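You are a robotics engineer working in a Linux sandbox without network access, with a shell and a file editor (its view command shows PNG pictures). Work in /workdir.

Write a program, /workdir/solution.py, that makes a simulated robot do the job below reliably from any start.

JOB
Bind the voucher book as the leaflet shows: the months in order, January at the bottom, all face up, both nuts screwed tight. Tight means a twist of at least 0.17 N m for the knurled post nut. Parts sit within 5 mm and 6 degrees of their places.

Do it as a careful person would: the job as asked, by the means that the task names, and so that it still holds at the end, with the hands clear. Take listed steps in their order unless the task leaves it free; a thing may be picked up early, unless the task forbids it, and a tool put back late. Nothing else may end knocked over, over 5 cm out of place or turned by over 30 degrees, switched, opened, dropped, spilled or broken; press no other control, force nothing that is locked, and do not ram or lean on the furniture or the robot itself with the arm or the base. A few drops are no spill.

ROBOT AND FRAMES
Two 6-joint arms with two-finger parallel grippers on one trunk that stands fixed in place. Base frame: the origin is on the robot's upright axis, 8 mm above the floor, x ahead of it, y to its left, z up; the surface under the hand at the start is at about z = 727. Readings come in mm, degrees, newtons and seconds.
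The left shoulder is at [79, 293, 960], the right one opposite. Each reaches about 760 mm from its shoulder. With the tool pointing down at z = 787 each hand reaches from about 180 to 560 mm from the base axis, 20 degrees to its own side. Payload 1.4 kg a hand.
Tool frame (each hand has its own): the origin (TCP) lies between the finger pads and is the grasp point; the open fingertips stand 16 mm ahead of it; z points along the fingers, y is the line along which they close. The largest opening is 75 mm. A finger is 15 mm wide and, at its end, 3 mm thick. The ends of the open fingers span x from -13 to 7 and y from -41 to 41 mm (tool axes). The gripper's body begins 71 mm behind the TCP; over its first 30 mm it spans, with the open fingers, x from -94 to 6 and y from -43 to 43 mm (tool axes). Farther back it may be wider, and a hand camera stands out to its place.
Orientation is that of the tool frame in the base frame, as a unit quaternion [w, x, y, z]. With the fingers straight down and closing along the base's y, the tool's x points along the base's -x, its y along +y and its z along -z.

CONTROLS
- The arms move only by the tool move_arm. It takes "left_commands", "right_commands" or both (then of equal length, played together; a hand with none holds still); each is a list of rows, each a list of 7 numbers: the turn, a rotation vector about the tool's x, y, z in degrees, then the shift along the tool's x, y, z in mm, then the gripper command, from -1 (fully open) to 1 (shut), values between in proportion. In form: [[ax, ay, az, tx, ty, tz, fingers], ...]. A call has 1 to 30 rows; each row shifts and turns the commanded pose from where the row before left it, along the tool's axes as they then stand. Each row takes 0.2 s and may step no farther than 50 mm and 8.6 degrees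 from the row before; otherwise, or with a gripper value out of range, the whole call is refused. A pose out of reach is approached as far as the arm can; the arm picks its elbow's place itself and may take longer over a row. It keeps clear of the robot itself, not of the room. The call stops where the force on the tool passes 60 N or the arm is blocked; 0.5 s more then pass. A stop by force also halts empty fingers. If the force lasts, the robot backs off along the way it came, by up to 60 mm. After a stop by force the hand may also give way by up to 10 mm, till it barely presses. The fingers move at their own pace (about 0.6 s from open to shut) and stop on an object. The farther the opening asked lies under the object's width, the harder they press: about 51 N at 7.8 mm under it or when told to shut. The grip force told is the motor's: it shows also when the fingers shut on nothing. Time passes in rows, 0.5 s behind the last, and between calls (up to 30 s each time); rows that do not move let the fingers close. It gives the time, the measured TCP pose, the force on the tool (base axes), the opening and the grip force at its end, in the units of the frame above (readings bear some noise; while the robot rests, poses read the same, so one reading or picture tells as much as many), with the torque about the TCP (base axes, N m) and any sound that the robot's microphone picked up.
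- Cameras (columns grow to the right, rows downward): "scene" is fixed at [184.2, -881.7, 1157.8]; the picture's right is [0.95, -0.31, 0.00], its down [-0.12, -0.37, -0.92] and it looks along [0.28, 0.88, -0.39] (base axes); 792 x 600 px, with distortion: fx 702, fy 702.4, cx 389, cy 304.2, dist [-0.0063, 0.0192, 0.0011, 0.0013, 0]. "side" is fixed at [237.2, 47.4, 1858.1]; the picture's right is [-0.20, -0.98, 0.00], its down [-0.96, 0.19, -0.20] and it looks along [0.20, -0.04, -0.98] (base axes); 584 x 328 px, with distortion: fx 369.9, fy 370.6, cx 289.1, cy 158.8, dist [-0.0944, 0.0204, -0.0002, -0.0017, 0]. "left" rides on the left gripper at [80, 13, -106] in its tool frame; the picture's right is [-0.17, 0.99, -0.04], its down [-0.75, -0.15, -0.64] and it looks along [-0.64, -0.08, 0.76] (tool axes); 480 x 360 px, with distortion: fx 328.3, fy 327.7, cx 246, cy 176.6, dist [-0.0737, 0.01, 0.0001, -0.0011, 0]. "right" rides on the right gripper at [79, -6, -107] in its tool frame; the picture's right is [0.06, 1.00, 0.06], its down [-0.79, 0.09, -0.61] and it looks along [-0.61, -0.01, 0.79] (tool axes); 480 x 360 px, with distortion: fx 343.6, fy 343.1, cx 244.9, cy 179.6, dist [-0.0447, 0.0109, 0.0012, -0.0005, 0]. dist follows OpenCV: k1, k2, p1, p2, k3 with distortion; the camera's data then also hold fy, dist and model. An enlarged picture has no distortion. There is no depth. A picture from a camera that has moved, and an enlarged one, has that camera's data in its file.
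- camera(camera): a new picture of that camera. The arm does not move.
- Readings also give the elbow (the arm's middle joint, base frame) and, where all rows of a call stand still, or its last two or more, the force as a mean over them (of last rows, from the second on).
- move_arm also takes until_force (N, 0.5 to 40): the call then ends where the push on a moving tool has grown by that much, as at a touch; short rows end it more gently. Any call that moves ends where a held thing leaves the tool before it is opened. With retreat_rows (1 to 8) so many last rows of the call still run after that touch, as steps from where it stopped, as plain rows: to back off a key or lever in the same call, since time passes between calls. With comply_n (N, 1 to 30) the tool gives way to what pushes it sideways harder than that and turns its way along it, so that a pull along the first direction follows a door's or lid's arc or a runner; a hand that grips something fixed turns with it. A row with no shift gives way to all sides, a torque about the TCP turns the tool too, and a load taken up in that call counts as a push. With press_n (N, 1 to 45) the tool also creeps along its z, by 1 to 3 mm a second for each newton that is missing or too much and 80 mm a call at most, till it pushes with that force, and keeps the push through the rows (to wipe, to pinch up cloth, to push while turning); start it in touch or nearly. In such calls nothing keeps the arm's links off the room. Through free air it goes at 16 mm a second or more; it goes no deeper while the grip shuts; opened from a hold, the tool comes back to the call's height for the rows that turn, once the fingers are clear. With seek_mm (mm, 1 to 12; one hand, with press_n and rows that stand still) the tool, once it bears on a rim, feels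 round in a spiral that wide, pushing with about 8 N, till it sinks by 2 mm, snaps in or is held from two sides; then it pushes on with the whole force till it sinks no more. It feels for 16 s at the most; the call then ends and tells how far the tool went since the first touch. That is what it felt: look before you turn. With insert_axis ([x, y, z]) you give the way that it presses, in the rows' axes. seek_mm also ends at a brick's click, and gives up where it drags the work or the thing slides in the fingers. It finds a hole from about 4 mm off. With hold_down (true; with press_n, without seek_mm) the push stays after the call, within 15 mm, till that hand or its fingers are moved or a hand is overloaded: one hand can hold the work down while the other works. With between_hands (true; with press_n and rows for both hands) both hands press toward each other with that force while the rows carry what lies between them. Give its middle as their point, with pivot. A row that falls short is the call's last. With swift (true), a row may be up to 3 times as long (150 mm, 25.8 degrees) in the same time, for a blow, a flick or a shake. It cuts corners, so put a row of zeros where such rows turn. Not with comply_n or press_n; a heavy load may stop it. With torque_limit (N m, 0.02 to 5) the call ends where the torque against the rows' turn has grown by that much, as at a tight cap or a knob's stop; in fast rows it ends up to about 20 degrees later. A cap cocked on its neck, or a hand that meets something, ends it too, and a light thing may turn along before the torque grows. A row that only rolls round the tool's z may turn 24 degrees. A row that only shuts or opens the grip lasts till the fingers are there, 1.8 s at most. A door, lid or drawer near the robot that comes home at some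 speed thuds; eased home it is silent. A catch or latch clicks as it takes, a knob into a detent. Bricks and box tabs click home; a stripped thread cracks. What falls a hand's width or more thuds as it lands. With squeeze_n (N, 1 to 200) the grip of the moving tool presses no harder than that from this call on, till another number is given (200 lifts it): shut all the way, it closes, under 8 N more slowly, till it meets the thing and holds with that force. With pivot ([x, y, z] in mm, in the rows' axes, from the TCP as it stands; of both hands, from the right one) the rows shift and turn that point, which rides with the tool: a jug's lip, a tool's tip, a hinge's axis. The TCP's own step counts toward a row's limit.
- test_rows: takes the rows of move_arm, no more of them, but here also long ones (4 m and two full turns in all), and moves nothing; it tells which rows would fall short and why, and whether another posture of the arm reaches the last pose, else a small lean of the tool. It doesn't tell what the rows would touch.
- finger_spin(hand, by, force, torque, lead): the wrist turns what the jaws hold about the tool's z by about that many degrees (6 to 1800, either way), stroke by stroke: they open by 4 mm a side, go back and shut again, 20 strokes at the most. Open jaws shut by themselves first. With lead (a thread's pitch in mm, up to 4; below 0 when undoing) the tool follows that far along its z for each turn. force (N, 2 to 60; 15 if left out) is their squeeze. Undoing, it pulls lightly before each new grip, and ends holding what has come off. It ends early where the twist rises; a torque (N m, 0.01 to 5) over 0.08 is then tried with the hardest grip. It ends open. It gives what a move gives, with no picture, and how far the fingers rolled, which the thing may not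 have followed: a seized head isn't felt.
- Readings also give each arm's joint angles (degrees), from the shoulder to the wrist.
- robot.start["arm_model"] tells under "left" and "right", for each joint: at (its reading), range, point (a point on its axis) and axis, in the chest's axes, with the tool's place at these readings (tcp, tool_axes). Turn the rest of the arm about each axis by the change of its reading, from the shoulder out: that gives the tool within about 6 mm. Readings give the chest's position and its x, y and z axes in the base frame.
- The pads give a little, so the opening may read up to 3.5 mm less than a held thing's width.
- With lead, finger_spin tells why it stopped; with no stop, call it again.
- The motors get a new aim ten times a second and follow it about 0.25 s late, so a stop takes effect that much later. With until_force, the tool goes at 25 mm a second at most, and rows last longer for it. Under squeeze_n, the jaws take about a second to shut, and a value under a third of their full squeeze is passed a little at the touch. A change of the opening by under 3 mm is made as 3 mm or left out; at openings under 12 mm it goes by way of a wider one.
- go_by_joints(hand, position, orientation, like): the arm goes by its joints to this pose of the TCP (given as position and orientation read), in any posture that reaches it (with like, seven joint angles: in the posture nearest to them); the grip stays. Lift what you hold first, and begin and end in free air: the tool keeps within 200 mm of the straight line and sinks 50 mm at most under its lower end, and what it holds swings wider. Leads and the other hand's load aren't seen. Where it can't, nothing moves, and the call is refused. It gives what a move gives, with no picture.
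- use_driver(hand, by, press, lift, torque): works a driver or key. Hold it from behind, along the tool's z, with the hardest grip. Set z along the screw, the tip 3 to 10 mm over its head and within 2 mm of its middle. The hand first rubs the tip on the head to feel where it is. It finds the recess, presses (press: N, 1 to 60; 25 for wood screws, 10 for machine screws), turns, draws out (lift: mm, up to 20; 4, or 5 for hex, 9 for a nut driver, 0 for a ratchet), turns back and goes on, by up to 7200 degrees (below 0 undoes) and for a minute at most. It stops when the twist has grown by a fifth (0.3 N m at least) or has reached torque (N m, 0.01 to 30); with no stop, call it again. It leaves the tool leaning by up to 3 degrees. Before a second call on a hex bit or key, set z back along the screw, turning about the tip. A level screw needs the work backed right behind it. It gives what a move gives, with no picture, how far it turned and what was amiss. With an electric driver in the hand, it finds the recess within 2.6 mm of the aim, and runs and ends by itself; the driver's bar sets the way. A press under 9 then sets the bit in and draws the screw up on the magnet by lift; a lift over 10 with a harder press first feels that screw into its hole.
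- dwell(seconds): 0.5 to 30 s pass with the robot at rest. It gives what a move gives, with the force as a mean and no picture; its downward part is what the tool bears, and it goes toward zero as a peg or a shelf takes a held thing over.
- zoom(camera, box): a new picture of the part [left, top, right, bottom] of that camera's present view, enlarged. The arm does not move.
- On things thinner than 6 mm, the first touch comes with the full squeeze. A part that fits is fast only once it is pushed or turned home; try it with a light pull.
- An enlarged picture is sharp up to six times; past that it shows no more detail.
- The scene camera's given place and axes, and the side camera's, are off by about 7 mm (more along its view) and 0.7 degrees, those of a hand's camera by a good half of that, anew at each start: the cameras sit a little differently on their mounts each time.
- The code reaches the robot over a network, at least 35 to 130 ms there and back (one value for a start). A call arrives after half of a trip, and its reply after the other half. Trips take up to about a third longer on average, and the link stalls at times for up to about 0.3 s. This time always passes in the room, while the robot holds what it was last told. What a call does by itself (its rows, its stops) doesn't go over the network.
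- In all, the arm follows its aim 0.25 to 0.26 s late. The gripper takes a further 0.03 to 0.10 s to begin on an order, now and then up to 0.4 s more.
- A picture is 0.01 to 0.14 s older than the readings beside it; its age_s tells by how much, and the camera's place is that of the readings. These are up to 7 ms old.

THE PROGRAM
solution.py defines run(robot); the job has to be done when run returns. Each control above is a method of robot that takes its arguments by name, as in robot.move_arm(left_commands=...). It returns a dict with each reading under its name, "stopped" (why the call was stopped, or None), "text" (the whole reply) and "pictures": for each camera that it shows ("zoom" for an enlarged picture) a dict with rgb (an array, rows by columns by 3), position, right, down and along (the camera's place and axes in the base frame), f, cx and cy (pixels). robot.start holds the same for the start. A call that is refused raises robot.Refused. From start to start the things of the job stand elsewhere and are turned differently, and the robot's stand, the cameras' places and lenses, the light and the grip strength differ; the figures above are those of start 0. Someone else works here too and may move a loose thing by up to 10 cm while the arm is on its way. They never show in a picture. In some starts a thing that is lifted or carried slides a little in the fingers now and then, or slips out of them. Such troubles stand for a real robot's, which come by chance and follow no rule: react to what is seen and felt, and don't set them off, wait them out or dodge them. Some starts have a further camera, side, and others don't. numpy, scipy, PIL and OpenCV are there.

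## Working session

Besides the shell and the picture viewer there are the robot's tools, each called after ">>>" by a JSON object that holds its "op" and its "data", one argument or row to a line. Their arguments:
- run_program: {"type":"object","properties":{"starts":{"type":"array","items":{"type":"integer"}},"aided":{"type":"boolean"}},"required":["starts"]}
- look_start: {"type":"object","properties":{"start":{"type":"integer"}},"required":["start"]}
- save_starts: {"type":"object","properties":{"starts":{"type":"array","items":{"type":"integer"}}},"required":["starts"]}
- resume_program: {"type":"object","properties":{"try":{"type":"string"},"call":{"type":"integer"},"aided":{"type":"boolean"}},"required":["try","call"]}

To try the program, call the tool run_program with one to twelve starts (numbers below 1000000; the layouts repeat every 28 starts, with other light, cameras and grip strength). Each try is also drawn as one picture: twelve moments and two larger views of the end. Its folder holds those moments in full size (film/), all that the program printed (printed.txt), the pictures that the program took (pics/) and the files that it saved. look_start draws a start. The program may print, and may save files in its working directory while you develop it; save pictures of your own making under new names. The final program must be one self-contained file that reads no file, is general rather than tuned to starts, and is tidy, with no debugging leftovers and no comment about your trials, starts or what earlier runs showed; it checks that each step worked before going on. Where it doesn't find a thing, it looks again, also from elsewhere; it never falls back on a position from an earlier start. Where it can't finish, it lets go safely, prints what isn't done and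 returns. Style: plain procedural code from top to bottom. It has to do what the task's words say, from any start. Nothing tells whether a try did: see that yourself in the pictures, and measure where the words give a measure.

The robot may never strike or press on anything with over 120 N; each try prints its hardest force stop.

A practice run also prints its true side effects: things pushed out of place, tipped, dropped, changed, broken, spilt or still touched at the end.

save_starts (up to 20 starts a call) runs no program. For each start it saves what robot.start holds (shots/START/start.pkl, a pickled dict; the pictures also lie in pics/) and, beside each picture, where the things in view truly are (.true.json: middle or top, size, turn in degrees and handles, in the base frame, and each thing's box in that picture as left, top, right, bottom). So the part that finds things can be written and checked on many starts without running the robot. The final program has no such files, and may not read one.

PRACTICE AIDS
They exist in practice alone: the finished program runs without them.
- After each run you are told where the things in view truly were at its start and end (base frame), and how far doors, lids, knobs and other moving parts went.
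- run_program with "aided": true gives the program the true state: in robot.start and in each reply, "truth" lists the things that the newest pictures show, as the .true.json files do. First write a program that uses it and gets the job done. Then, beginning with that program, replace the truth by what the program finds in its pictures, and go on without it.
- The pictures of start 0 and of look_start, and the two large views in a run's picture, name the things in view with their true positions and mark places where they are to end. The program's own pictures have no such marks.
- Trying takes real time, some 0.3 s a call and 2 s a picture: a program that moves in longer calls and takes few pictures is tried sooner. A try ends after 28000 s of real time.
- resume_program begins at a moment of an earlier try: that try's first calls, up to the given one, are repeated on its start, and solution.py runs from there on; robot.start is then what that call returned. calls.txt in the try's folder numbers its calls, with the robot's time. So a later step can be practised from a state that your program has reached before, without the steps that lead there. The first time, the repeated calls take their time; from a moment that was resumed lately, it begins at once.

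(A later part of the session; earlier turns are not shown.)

```bash
cd /workdir && wc -l src/*.py && cat src/a_head.py src/b_motion.py
```

```text
  191 src/a_head.py
   87 src/b_motion.py
  307 src/c_vision.py
  137 src/d_survey.py
   97 src/e_parts.py
  106 src/f_room.py
  267 src/g_plan.py
  158 src/h_look.py
  251 src/i_act.py
  159 src/ii_nuts.py
  122 src/j_run.py
 1882 total
"""Binds the voucher book: twelve bundles in month order, cover, clamp bar, two nuts.

Units are mm and degrees; poses are 4 x 4 matrices. A part's frame lies in the middle
of its top face, with x along it (toward the tab) and y toward its holes. A "read" pose
of a tool is what the motors tell, a "true" pose is corrected by the calibration.
"""
import functools
import itertools
import math
import re

import cv2
import numpy as np
from scipy.optimize import least_squares, linear_sum_assignment
from scipy.spatial.transform import Rotation

HANDS = ("left", "right")
SIDE = {"left": 1, "right": -1}
BINDER = "left"
MONTHS = ("January", "February", "March", "April", "May", "June", "July", "August",
          "September", "October", "November", "December")
NUTS = ("first nut", "second nut")
LAYERS = MONTHS + ("cover", "bar")
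ORDER = LAYERS + NUTS
UP = np.array([0.0, 0.0, 1.0])
HALF_TURN = np.diag([-1.0, -1.0, 1.0, 1.0])

# The parts at their nominal size; the common scale is measured.
SIZE = {"bundle": (125, 56, 8), "cover": (132, 58, 4), "bar": (116, 16, 8),
        "back": (155, 72, 7), "nut": (25, 25, 14), "rack": (92, 115, 12)}
HOLES = {"bundle": [(-40, 18), (40, 18)], "cover": [(-40, 18), (40, 18)],
         "bar": [(-40, 0), (40, 0)], "back": [], "nut": [(0, 0)]}
PRINTED, SAME_PRINT = ("bundle", "cover"), 0.89
BORE = 3.8
RAIL_WIDTH = 10
POSTS = np.array([[-40.0, 18.0, 115.5], [40.0, 18.0, 115.5]])
QUARTER_HUES = (222, 140, 52, 342)

# The arm.
UPPER_ARM, FOREARM, WRIST_LINK = 264.0, 252.2, 74.0
WRIST = np.array([-44.0, 0.0, -166.3])
JOINT_ENDS = np.array([145, 116, 170, 100.5, 87, 117])
USUAL_GIVE = np.array([0, 0.04, 0.02, 0.45, 1.1, 0])
FULL_OPENING = 75.0
LIFT = 32.0
MOST_SURVEYS, MOST_TURNS, MOST_STEPS = 3, 6, 26
LEAD, STROKE, TWIST = 1.0, 180, 0.45
SQUEEZE = {"bundle": 5, "cover": 12, "bar": 30, "nut": 25, "back": 200}
BITE = {"bundle": 2.5, "cover": 4.5, "bar": 9, "nut": 9, "back": 9}
DIG = {"bundle": 3.5, "cover": 3.5, "bar": 2, "nut": 0, "back": 0}


# ---------------------------------------------------------------- geometry

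def frame(rotation=None, position=(0, 0, 0)):
    pose = np.eye(4)
    if rotation is not None:
        pose[:3, :3] = rotation
    pose[:3, 3] = position
    return pose


def rot(x=0.0, y=0.0, z=0.0):
    return cv2.Rodrigues(np.radians([float(x), float(y), float(z)]))[0]


def rotvec(pose):
    return np.degrees(cv2.Rodrigues(pose[:3, :3])[0].ravel())


def inv(pose):
    return frame(pose[:3, :3].T, -pose[:3, :3].T @ pose[:3, 3])


def difference(pose, other):
    """The turn and the shift that lead from pose to other, in the axes of pose."""
    step = inv(pose) @ other
    return np.r_[rotvec(step), step[:3, 3]]


def apply(pose, points):
    return np.asarray(points, float) @ pose[:3, :3].T + pose[:3, 3]


def shifted(pose, step):
    return frame(pose[:3, :3], pose[:3, 3] + step)


def norm(vectors):
    return np.linalg.norm(vectors, axis=-1)


def bearing(vector):
    return math.degrees(math.atan2(vector[1], vector[0]))


def wrap(angle):
    return (angle + 180) % 360 - 180


def tilt(pose):
    return math.degrees(math.acos(min(1.0, pose[2, 2])))


def levelled(pose, z):
    return frame(rot(z=bearing(pose[:3, 0])), (pose[0, 3], pose[1, 3], z))


def resting(w, kind):
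    """The height of the top face of a part that lies on the table."""
    return w["table"] + SIZE[kind][2] * w["scale"]


def hole_points(w, kind, depth=0.0):
    return np.array([(x, y, -depth * SIZE[kind][2]) for x, y in HOLES[kind]]) * w["scale"]


def corners(kind, scale):
    length, width, _ = SIZE[kind]
    return np.array([[1, 1, 0], [1, -1, 0], [-1, -1, 0], [-1, 1, 0]]) * [length, width, 0] * scale / 2


# ---------------------------------------------------------------- kinematics

def hinge(axis, angle, position=(0, 0, 0)):
    c, s = math.cos(math.radians(angle)), math.sin(math.radians(angle))
    x, y, z = position
    if axis == "z":
        return np.array([[c, -s, 0, x], [s, c, 0, y], [0, 0, 1, z], [0, 0, 0, 1]])
    return np.array([[c, 0, s, x], [0, 1, 0, y], [-s, 0, c, z], [0, 0, 0, 1]])


def links(arm, q):
    """The frames of the six links and of the tool at the joint angles q."""
    steps = (hinge("z", q[0], arm["base"]), hinge("y", -q[1], (20, 0, 0)),
             hinge("y", q[2], (UPPER_ARM, 0, 0)), hinge("y", q[3], (FOREARM, 0, 0)),
             hinge("z", q[4], (WRIST_LINK, 0, 0)), hinge("y", 90) @ hinge("z", q[5]),
             hinge("z", 0, -WRIST))
    return list(itertools.accumulate(steps, np.matmul))


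def joints(arm, pose):
    """The joint angles of a read pose, and the mm by which the arm could still stretch."""
    x, y, z = pose[:3, :3] @ WRIST + pose[:3, 3] - arm["base"]
    azimuth = math.atan2(y, x)
    local = hinge("z", -math.degrees(azimuth)) @ pose
    sideways = math.asin(max(-1.0, min(1.0, local[1, 2])))
    dip = math.atan2(-local[2, 2], local[0, 2])
    out, up = math.hypot(x, y) - 20 - WRIST_LINK * math.cos(dip), z + WRIST_LINK * math.sin(dip)
    span = math.hypot(out, up)
    cosine = (span ** 2 - UPPER_ARM ** 2 - FOREARM ** 2) / (2 * UPPER_ARM * FOREARM)
    bend = math.acos(max(-1.0, min(1.0, cosine)))
    rise = math.atan2(up, out) + math.atan2(FOREARM * math.sin(bend), UPPER_ARM + FOREARM * math.cos(bend))
    across = (-math.sin(dip), 0, -math.cos(dip))
    roll = math.atan2(-local[:3, 1] @ across, local[:3, 0] @ across)
    return np.degrees([azimuth, rise, bend, dip + rise - bend, sideways, roll]), UPPER_ARM + FOREARM - span


def joint_errors(arm, q):
    """Offsets of the joints plus their give under the weight of the arm."""
    chain = links(arm, q)
    loads = [14.4 * apply(chain[1], (132, 0, 0)), 9.6 * apply(chain[2], (125, 0, 25)),
             4.6 * apply(chain[3], (55, 0, 50)), 3.9 * chain[4][:3, 3], 6.9 * apply(chain[6], (-38, 0, -90))]
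    torque = np.zeros(6)
    for j, axis, weight in ((1, -chain[1][:3, 1], 39.4), (2, chain[2][:3, 1], 25.0),
                            (3, chain[3][:3, 1], 15.4), (4, chain[4][:3, 2], 10.8)):
        moment = (sum(loads[j - 1:]) - weight * chain[j][:3, 3]) / 1000
        torque[j] = axis[1] * moment[0] - axis[0] * moment[1]
    return arm["offset"] + arm["give"] * torque


def to_true(arm, read):
    q = joints(arm, read)[0]
    return links(arm, q + joint_errors(arm, q))[6] @ inv(links(arm, q)[6]) @ read @ arm["flange"]


def to_read(arm, true):
    goal = joints(arm, true @ inv(arm["flange"]))[0]
    q = goal - joint_errors(arm, goal)
    return links(arm, np.clip(goal - joint_errors(arm, q), -JOINT_ENDS, JOINT_ENDS))[6]


def slack(arm, true):
    """How far (mm or degrees) a true pose lies inside the reach and the joints' ranges."""
    q, stretch = joints(arm, true @ inv(arm["flange"]))
    if stretch <= 0:
        return stretch - 2
    q = q - arm["usual_error"]
    return min(stretch - 2, q[2] - 9, 140 - q[2], 100 - q[3], 86 - abs(q[4]), 116.5 - abs(q[5]), q[1] + 25)


# ---------------------------------------------------------------- moving

def read_pose(reply, hand):
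    s, x, y, z = reply[hand + "_orientation"]
    return frame(Rotation.from_quat([x, y, z, s]).as_matrix(), reply[hand + "_position"])


def here(w, hand):
    return to_true(w[hand], read_pose(w["reply"], hand))


def aimed(w, hand):
    return to_true(w[hand], w[hand]["aim"])


def opening(w, hand):
    return w["reply"][hand + "_opening"]


def tool_pose(position, heading, pitch=0.0, lean=0.0):
    """Fingers down, tool x toward heading; pitch tips the fingers toward tool x, lean sideways."""
    return frame(rot(z=heading) @ rot(x=180 + lean) @ rot(y=pitch), position)


def line(start, end, step=40.0, angle=7.0):
    turn, shift = rotvec(inv(start) @ end), end[:3, 3] - start[:3, 3]
    count = max(1, math.ceil(norm(shift) / step), math.ceil(norm(turn) / angle))
    return [frame(start[:3, :3] @ rot(*turn * k / count), start[:3, 3] + shift * k / count)
            for k in range(1, count + 1)]


def swing(arm, start, end, step=35.0):
    """True poses from start to end with all joints turning evenly."""
    first, last = (joints(arm, pose @ inv(arm["flange"]))[0] for pose in (start, end))
    count = len(line(start, end, step))
    while True:
        poses = [links(arm, first + (last - first) * k / count)[6] @ arm["flange"] for k in range(count + 1)]
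        if all(len(line(a, b, step)) == 1 for a, b in zip(poses, poses[1:])):
            return poses[1:]
        count += 1 + count // 6


def follow(w, hand, poses, gap=None, **options):
    """Leads the tool through true poses, with the fingers told to stand gap mm apart.

    Tells whether it ended at a force or torque that was asked for; any other stop of a move raises.
    """
    arm, limits = w[hand], (48, 25 if options.get("swift") else 8.4)
    if gap is not None:
        arm["gap"] = gap
    aims, start, grip = [], aimed(w, hand), float(1 - 2 * arm["gap"] / FULL_OPENING)
    for pose in poses:
        aim = arm["aim"] if np.array_equal(pose, start) else to_read(arm, pose)
        aims += line(aims[-1] if aims else arm["aim"], aim, *limits)
    while aims:
        lead = line(arm["aim"], aims[0], *limits)[:-1]
        way = [arm["aim"], *lead, *aims][:31]
        rows = [[*difference(a, b).round(6).tolist(), grip] for a, b in zip(way, way[1:])]
        w["reply"] = w["robot"].move_arm(**{hand + "_commands": rows}, **options)
        # A call ends at the first row that falls short.
        stopped, short = w["reply"]["stopped"], re.search(r"out of reach.*?row (\d+)", w["reply"]["text"])
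        arm["aim"] = read_pose(w["reply"], hand) if stopped or short else way[-1]
        aims = aims[max(1, (int(short[1]) if short else 30) - len(lead)):]
        if stopped and ("until_force" in options or "torque_limit" in options):
            return True
        if stopped and not np.allclose(way, way[0]):
            raise RuntimeError(stopped)
        if arm["load"] and not holds(w, hand, arm["load"]):
            raise RuntimeError(f"{arm['load']} slipped")
    return False


def fingers(w, hand, gap, **options):
    follow(w, hand, [aimed(w, hand)] * 3, gap, **options)


def straight(w, hand, goal, step=30.0, gap=None, **options):
    follow(w, hand, line(aimed(w, hand), goal, step), gap, **options)


def trim(w, hand, share=0.6, axes=(1, 1, 1)):
    """Takes over a share of how far the free tool rests from its aim, so that the next move makes up for it."""
    aim, read = w[hand]["aim"], read_pose(w["reply"], hand)
    turn = share * min(axes) * rotvec(inv(aim) @ read)
    w[hand]["aim"] = shifted(aim @ frame(rot(*turn)), share * (read - aim)[:3, 3] * axes)
```

```bash
cd /workdir && cat src/f_room.py src/g_plan.py
```

```text
# ---------------------------------------------------------------- keeping clear

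def stack_height(w):
    return sum(SIZE[kind_of(name)][2] for name in w["bound"] if name not in NUTS)


def blocks(w, name):
    """A part as boxes, each given by its lowest and its highest corner, at nominal size."""
    length, width, height = SIZE[kind_of(name)]
    a, b = length / 2, width / 2
    if name == "rack":
        return [((-a, -b, -height), (RAIL_WIDTH - a, b, 0)), ((a - RAIL_WIDTH, -b, -height), (a, b, 0)),
                ((-a, -6, -height), (a, 6, -4))]
    spans = [((-a, -b, -height), (a, b, 0))]
    if name in MONTHS:
        y = 18 * (MONTHS.index(name) % 3 - 1)
        spans.append(((a, y - 8, -height), (a + 12, y + 8, 0)))
    if name == "back":
        half = 13 if "bar" in w["bound"] else 7
        spans += [((x - half, y - half, 0), (x + half, y + half, z + half)) for x, y, z in POSTS]
        spans.append(((-66, -29, -height), (75, 29, stack_height(w) - 4)))
    return spans


def room(w, *without):
    """The boxes of all other parts: the matrices that lead into them, their half sizes and their owners."""
    boxes = [(inv(pose @ frame(None, np.add(low, high) * w["scale"] / 2)), np.subtract(high, low) * w["scale"] / 2, name)
             for name, pose in w["parts"].items() if name not in without for low, high in blocks(w, name)]
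    return [np.array(column) for column in zip((frame(None, (0, 0, 0)), np.zeros(3), "floor"), *boxes)]


def distances(boxes, pose, balls):
    """From each box to the nearest of some balls (x, y, z, radius) that ride on a pose."""
    into, halves, _ = boxes
    beyond = np.abs(apply(pose, balls[:, :3]) @ into[:, :3, :3].transpose(0, 2, 1) + into[:, None, :3, 3]) - halves[:, None]
    return (norm(np.maximum(beyond, 0)) + np.minimum(beyond.max(2), 0) - balls[:, 3]).min(1)


def neighbours(w, name, reach):
    """The loose parts round a part, nearest first."""
    pose, boxes = w["parts"][name], room(w, name)
    owners = dict.fromkeys(boxes[2][distances(boxes, pose, part_balls(w, name)).argsort()].tolist())
    return [other for other in owners
            if other in ORDER and other not in w["bound"] and norm((w["parts"][other] - pose)[:3, 3]) < reach]


@functools.lru_cache(None)
def hand_balls(gap):
    balls = [(x, y, -75, 14) for x in (-80, -56, -32, -8) for y in (-36, -12, 12, 36)]
    balls += [(-44, 0, z, radius) for z, radius in ((-105, 36), (-135, 36), (-170, 48))]
    balls += [(x, 0, -115, 12) for x in range(0, 80, 12)] + [(92, y, -116, 19) for y in (-8, 8)]
    for z, side in itertools.product((14.5, 11, 7, 2, -4, -11, -19, -28, -38, -52), (-1, 1)):
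        radius = np.interp(z, (-48, -14, 16), (19, 5, 3)) / 2
        rear = np.interp(z, (-45, -32, -5, 16), (-94, -61, -25, -4.5)) + 1.4 * radius
        balls += [(x, side * (gap / 2 + radius), z, radius)
                  for x in np.linspace(rear, 7 - radius, 2 + int(-rear / (4 + radius)))]
    return np.array(balls)


def part_balls(w, name):
    length, width, height = SIZE[kind_of(name)]
    xs = np.linspace(-length / 2, length / 2 + 12 * (name in MONTHS), 2 + length // 10)
    ys = np.linspace(-width / 2, width / 2, 2 + width // 10)
    return np.array([(x, y, 2 - height, 0) for x in xs for y in ys]) * w["scale"]


def clearance(w, hand, boxes, pose, gap):
    """How far a hand at this pose, and what it holds, is from the boxes and the table."""
    bodies = [(pose, hand_balls(round(gap)))]
    if w[hand]["load"]:
        bodies.append((pose @ w[hand]["held"], part_balls(w, w[hand]["load"])))
    return min(min(distances(boxes, at, balls).min(), (apply(at, balls[:, :3])[:, 2] - balls[:, 3]).min() - w["table"])
               for at, balls in bodies)


def raised(arm, pose, z):
    """The pose lifted to a height, and drawn in or out as far as the reach demands."""
    inward = (arm["base"] - pose[:3, 3]) * (1, 1, 0)
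    options = [shifted(pose, UP * max(0, z - pose[2, 3]) + inward * step / norm(inward))
               for step in (0, 10, 20, -20, 35, -40, 50, 70, -70)]
    return max(options, key=lambda option: min(2, slack(arm, option)))


def travel(w, hand, goal, gap=None):
    """Goes to a pose in free air by the lowest way that keeps clear."""
    arm, start, boxes = w[hand], aimed(w, hand), room(w, w[hand]["load"])
    gaps = (opening(w, hand), opening(w, hand) if gap is None else gap)
    needed = min(12, clearance(w, hand, boxes, start, gaps[0]) - 1, clearance(w, hand, boxes, goal, gaps[1]) - 1)
    ways = []
    for height in (0, 70, 120, 175, 230):
        stops = [start, raised(arm, start, w["table"] + height), raised(arm, goal, w["table"] + height), goal]
        way = [pose for a, b in zip(stops, stops[1:]) if not np.allclose(a, b) for pose in swing(arm, a, b, 20)]
        ways.append((min(clearance(w, hand, boxes, pose, gaps[1]) for pose in way + [goal]), way))
        if ways[-1][0] >= needed:
            break
    follow(w, hand, max(ways, key=lambda rated: rated[0])[1][:-1] + [goal], gap)
    trim(w, hand)


def use(w, hand):
    """Parks the other arm."""
    other = HANDS[hand == "left"]
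    if norm(aimed(w, other)[:3, 3] - park_pose(w, other)[:3, 3]) > 30:
        travel(w, other, park_pose(w, other))


# ---------------------------------------------------------------- planning

def grasp(w, kind, heading, pitch, along=0.0, lean=0.0):
    """The tool's pose on a part, with the fingertips as low as its underside."""
    pose = tool_pose((0, 0, 0), heading, 0, lean) @ frame(rot(y=pitch))
    pinch = apply(pose, (0, 0, 12))
    lowest = apply(pose, [(x, y * SIZE[kind][1], 16) for x in (-4.5, 7) for y in (-0.5, 0.5)])[:, 2].min()
    return shifted(pose, rot(z=heading) @ (along * w["scale"], 0, 0) - (*pinch[:2], lowest + SIZE[kind][2] * w["scale"]))


def binding_grasps(w, kind):
    """The grasps by which a part is put on the posts, with the camera looking down on it."""
    if kind == "nut":
        return [grasp(w, kind, heading, 0) @ frame(None, (0, 0, -2)) for heading in range(0, 360, 30)]
    return [grasp(w, kind, heading, 25, -10) for heading in ((0, 180) if kind == "bar" else (0,))]


def carrying_grasps(w, kind):
    """The grasps by which a part may be moved on the table, surest first."""
    if kind == "back":
        height = max(85, stack_height(w) + 18) * w["scale"]
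        return [tool_pose((x * w["scale"], y * w["scale"], height), heading, pitch)
                for pitch in (-30, -45, -10) for heading in (-100, -80, -125, -55, 90) for x, y, _ in POSTS]
    if kind == "nut":
        return [grasp(w, kind, heading, pitch) for pitch in (0, -20, 25, -40) for heading in range(0, 360, 30)]
    ways = [(0, 0, 0), (15, 0, 0), (-15, 0, 0), (25, 0, 0), (-28, 0, 0), (0, -22, 0), (0, 22, 0), (-28, 15, 0),
            (-41, 15, 0), (-43, 30, 0)]
    if kind == "bar":
        ways += [(pitch, along, side * 10) for pitch, along in ((0, 0), (-28, 0), (-40, 20)) for side in (-1, 1)]
    return [grasp(w, kind, heading, *way) for way in ways for heading in (0, 180)]


def dragging_grasps(w, kind):
    """The grasps at the very end of a part, by which it may be drawn along the table."""
    ways = [] if kind in ("nut", "back") else [(-35, 16), (-41, 10), (-45, 6), (-48, 5)]
    return [grasp(w, kind, heading, pitch, SIZE[kind][0] / 2 - inset) for pitch, inset in ways for heading in (0, 180)]


def spread(w, kind):
    """How wide the fingers open round a part."""
    return 36 if kind == "back" else round(min(FULL_OPENING, SIZE[kind][1] * w["scale"] + 15))


def in_reach(arm, tool):
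    return min(slack(arm, tool), slack(arm, shifted(tool, LIFT * UP)))


def can_grip(w, hand, name, tool, boxes, margin=0):
    return (in_reach(w[hand], tool) > 3 + margin
            and distances(boxes, tool, hand_balls(spread(w, kind_of(name)))).min() > 1 + 0.7 * margin)


def suits_binding(w, book, margin=0):
    """Whether the binding hand can thread parts and turn nuts on a back at this pose."""
    arm, top, grip = w[BINDER], shifted(book, POSTS[0, 2] * w["scale"] * UP), binding_grasps(w, "bundle")[0]
    tools = [top @ frame(rot(z=turn), step) @ grip for turn, step in ((0, (0, 0, -50)), (0, (0, 0, 30)), (-15, (35, 0, 20)), (0, (0, -55, 20)))]
    tools += [nut_pose(w, tip + height * UP, turn) for tip in apply(book, POSTS * w["scale"])
              for height, turn in ((50, STROKE / 2), (20, 0), (20, -STROKE / 2))]
    return all(slack(arm, tool) > 2 + margin for tool in tools)


def nut_pose(w, position, turn=0.0):
    return tool_pose(position, bearing(w[BINDER]["base"] - position) + turn)


def free_spot(w, name, rating, suits):
    """The pose on the table with the lowest rating that suits and leaves room round the part, or None."""
    boxes, balls, z = room(w, name), part_balls(w, name), resting(w, kind_of(name))
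    spots = [hinge("z", yaw, (x, y, z)) for y in range(-360, 390, 30) for x in range(280 + abs(y) // 5, 600, 25)
             for yaw in range(-180, 180, 15)]
    return next((spot for spot in sorted(spots, key=rating) if suits(spot) and distances(boxes, spot, balls).min() > 14), None)


def plan_carry(w, hand, name, rating, suits):
    """A grasp and a free spot for moving a part with this hand, or None."""
    pose, boxes = w["parts"][name], room(w, name)
    grips = [grip for grip in carrying_grasps(w, kind_of(name)) if can_grip(w, hand, name, pose @ grip, boxes)]
    for grip in grips[:6]:
        spot = free_spot(w, name, rating, lambda spot: can_grip(w, hand, name, spot @ grip, boxes, 5) and suits(spot))
        if spot is not None:
            return grip, spot
    return None


def plan_handover(w, hand, name, grips):
    """A move after which the binding hand can take the part by one of these grasps."""
    pose, boxes = w["parts"][name], room(w, name)

    def effort(spot):
        from_book = norm(spot[:3, 3] - w["parts"]["back"][:3, 3])
        return norm(spot[:3, 3] - pose[:3, 3]) + abs(rotvec(inv(pose) @ spot)[2]) - min(from_book, 180)

    return plan_carry(w, hand, name, effort,
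                      lambda spot: any(can_grip(w, BINDER, name, spot @ grip, boxes, 10) for grip in grips))


def plan_book(w, hand):
    """A move that brings the back well within the binding hand's reach and away from the other parts."""
    boxes, balls = room(w, "back"), part_balls(w, "back")

    def hindrance(spot):
        if not -135 < bearing(spot[:3, 0]) < -45 or spot[1, 3] < 0:
            return 1000
        return spot[0, 3] + 0.9 * abs(spot[1, 3] - 240) - 2 * min(40, distances(boxes, spot, balls).min())

    return plan_carry(w, hand, "back", hindrance, lambda spot: suits_binding(w, spot, 8))


def plan_aside(w, hand, name, other):
    """A move that takes a part out of the way of another one."""
    pose, keep_off = w["parts"][name], np.array([w["parts"][other][:2, 3], w["parts"]["back"][:2, 3], (430, -40)])

    def effort(spot):
        crowding = np.maximum(0, 220 - norm(keep_off - spot[:2, 3])).sum()
        return norm(spot[:3, 3] - pose[:3, 3]) + abs(rotvec(inv(pose) @ spot)[2]) + 3 * crowding

    return plan_carry(w, hand, name, effort, lambda spot: norm(spot[:2, 3] - keep_off[0]) > 240)


def plan_drag(w, hand, name):
    """A grasp and a spot for drawing a far part nearer; or None."""
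    pose, boxes, balls = w["parts"][name], room(w, name), part_balls(w, name)
    inward, tightest = w[hand]["base"] - pose[:3, 3], min(4, distances(boxes, pose, balls).min() - 0.5)
    grips = [grip for grip in dragging_grasps(w, kind_of(name)) if can_grip(w, hand, name, pose @ grip, boxes)]
    if not grips or on_rack(w, name):
        return None

    def free(spot):
        return distances(boxes, spot, balls).min() > tightest and can_grip(w, hand, name, spot @ grips[0], boxes)

    ways = [[shifted(pose, length * rot(z=bearing(inward) + slant)[:, 0]) for length in range(10, int(norm(inward[:2])) - 610, 10)]
            for slant in (0, -20, 20)]
    way = max((list(itertools.takewhile(free, way)) for way in ways), key=len)
    return (grips[0], way[-1]) if len(way) >= 3 else None


def blade(w, hand, point, normal, depth, lean, roll):
    """The pose at which the shut fingers, leaning outward, touch an upright face at a point of its foot.

    With a roll, it is their front corner that reaches the point.
    """
    side = 1 if lean > 0 else -1
    pose = tool_pose(point, bearing(point - w[hand]["base"]) - 90 * side, 0, lean)
    if roll:
        return pose @ hinge("z", side * roll) @ frame(None, (-6.5, -2.5 * side, -15.5))
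    pose, balls = pose @ frame(None, (0, -3 * side, -16)), hand_balls(0)
    centres = apply(pose, balls[:, :3]) - point
    low = centres[:, 2] - balls[:, 3] < depth
    return shifted(pose, -normal * (centres[low] @ normal - balls[low, 3]).min())


def on_rack(w, name):
    pose, rack = w["parts"][name], w["parts"].get("rack")
    return (rack is not None and name in ("cover", "bar") and pose[2, 3] > resting(w, name) + 4 - tilt(pose)
            and abs(apply(inv(rack), pose[:3, 3])[1]) < 60 * w["scale"] and norm(pose[:3, 3] - rack[:3, 3]) < 100)


def pushes(w, hand, name):
    """Ways to push a part: the touch's point and normal in its frame, the fingers' roll, and the poses that it runs through."""
    kind, scale = kind_of(name), w["scale"]
    a, b, height = np.array(SIZE[kind]) * scale / (2, 2, 1)
    pose = levelled(w["parts"][name], w["parts"][name][2, 3])
    if on_rack(w, name):
        rack = w["parts"]["rack"]
        far = np.sign(pose[:3, 1] @ rack[:3, 1])
        x = np.clip(apply(inv(pose), rack[:3, 3])[0], -8, 8)
        yield (np.array([x, far * b, 1 - 0.9 * height]), np.array([0, far, 0]), 0,
               [shifted(pose, -rack[:3, 1] * step) for step in range(0, 150, 10)])
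        return

    def slide(point, force):
        spin = np.cross(point, force)[2] / (0.65 * math.hypot(a, b)) ** 2
        share = 10 / norm(force + np.cross(spin * UP, point))
        return hinge("z", math.degrees(spin * share), force * share)

    touches = [((x * a, side * b), (0, side)) for side in (-1, 1) for x in (0, -0.2, 0.2, -0.45, 0.45, -0.8, 0.8)]
    touches += [((side * a, y * b), (side, 0)) for side in (-1, 1) for y in ((0,) if b < 20 else (-0.6, 0, 0.6))
                if side < 0 or name not in MONTHS or abs(y * b / 18 - (MONTHS.index(name) % 3 - 1)) > 0.5]
    for (point, normal), slant in itertools.product(touches, (0, -20, 20)):
        point, normal = np.r_[point, -height], np.r_[normal, 0]
        step = slide(point, rot(z=slant) @ -normal)
        yield point, normal, 0, list(itertools.accumulate([pose] + [step] * (9 if normal[0] else 11), np.matmul))
    for point in hole_points(w, kind, 0.25):
        inward = (w[hand]["base"] - apply(pose, point)) * (1, 1, 0) @ pose[:3, :3]
        if norm(inward) > 660 and kind != "nut":
            step = slide(point, inward / norm(inward))
            yield point, -inward / norm(inward), 33, [pose, pose @ step, pose @ step @ step]


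def plan_push(w, hand, name, bold):
    """A push that brings a part nearer or frees it, or None.

    It is given by the tool's way, the part's pose after it, and how far below that way the soft arm is to aim.
    A bold push may nudge other parts.
    """
    kind, boxes, balls, arm = kind_of(name), room(w, name), part_balls(w, name), w[hand]
    grips, racked = carrying_grasps(w, kind), on_rack(w, name)
    others = room(w, name, "rack") if racked else boxes
    far_grips = [grasp(w, kind, heading, *way) for heading in (0, 180) for way in ((0, 0), (-41, 15))]

    def settled(pose):
        rests = racked and apply(inv(w["parts"]["rack"]), pose[:3, 3])[1] > -43 * w["scale"]
        return levelled(pose, resting(w, kind) + rests * SIZE["rack"][2] * w["scale"])

    def trouble(pose):
        beyond = 18 - max(slack(w[h], shifted(pose @ grip, LIFT * UP)) for h in HANDS for grip in far_grips)
        remote = min(norm((apply(pose, hole_points(w, kind)) - w[h]["base"])[:, :2]).min() for h in HANDS) - 640
        return max(0, beyond) + 2 * max(0, remote) + max(0, 14 - distances(others, pose, balls).min())

    start = settled(w["parts"][name])
    tightest, now, options = min(3, distances(others, start, balls).min() - 0.5), trouble(start), []
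    for point, normal, roll, poses in pushes(w, hand, name):
        touches = 0
        for count, pose in enumerate(map(settled, poses[1:]), 2):
            touches += distances(others, pose, balls).min() < tightest
            if touches > 3 * bold or pose[0, 3] < 280:
                break
            fallen = pose[2, 3] < start[2, 3] - 1
            if count > 2 and not (fallen and distances(boxes, pose, balls).min() < 0):
                cost = trouble(pose) + count / 2 + 3 * touches + 50 * (fallen and kind == "bar") + roll / 3
                options.append((cost, point, normal, roll, poses[:count], pose))
    plans = []
    for cost, point, normal, roll, poses, end in sorted(options, key=lambda option: option[0]):
        if len(plans) >= 12 or cost > now + 40:
            break
        path = [(apply(pose, point), pose[:3, :3] @ normal) for pose in [poses[0] @ frame(None, (0 if roll else 7) * normal)] + poses]
        # The fingers' sloping rear edge rides up on a part, unless they stand steeply.
        sideways = math.sin(math.radians(bearing(path[0][1]) - bearing(path[0][0] - arm["base"])))
        leans = [15, 25, 35, 42, 48, 52, 55, 58, 60, -15, -25] + [-35, -42, -48, -52, -55] * (abs(sideways) < 0.45)
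        for lean in math.copysign(1, sideways) * np.array(leans):
            if in_reach(arm, blade(w, hand, *path[0], -point[2], lean, roll)) < 0:
                continue
            way = [blade(w, hand, *touch, -point[2], lean, roll) for touch in path]
            if (all(slack(arm, tool) > 0 for tool in way)
                    and all(distances(others, tool, hand_balls(0)).min() > 1 for tool in way[:2 if bold else None])):
                grippable = any(can_grip(w, h, name, end @ grip, boxes, 6) for h in HANDS for grip in grips)
                plans.append((cost - 45 * grippable, way, end, 14 if roll else 2))
                break
    best = min(plans, key=lambda plan: plan[0], default=None)
    return best[1:] if best and best[0] < now - 4 else None


def steps(w, name, hands):
    """What could be done next toward binding a part, best first: the deed, the hand, the part and the plan, or None."""
    kind, pose, boxes = kind_of(name), w["parts"][name], room(w, name)
    hands = sorted(hands, key=lambda hand: norm(pose[:3, 3] - w[hand]["base"]))
    if name == "back":
        yield from (("carry", hand, name, plan_book(w, hand)) for hand in sorted(hands, key=lambda hand: hand != BINDER))
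    else:
        grips = [grip for grip in binding_grasps(w, kind) if can_grip(w, BINDER, name, pose @ grip, boxes)]
        if grips and BINDER in hands:
            yield "bind", BINDER, name, [min(grips, key=lambda grip: abs(joints(w[BINDER], pose @ grip)[0][5]))]
        for grips in (binding_grasps(w, kind), [grasp(w, kind, 0, pitch) for pitch in (0, -28)]):
            yield from (("carry", hand, name, plan_handover(w, hand, name, grips)) for hand in hands)
        yield from (("drag", hand, name, plan_drag(w, hand, name)) for hand in hands)
        yield from (("push", hand, name, plan_push(w, hand, name, bold)) for bold in (False, True) for hand in hands)
    for other in neighbours(w, name, 220):
        yield from (("carry", hand, other, plan_aside(w, hand, other, name)) for hand in hands)
    for other in neighbours(w, name, 150):
        yield from (("push", hand, other, plan_push(w, hand, other, False)) for hand in hands)
    yield "look", hands[0], name, [pose]


def next_step(w, name, hands=HANDS):
    return next(step for step in steps(w, name, hands) if step[-1])
```

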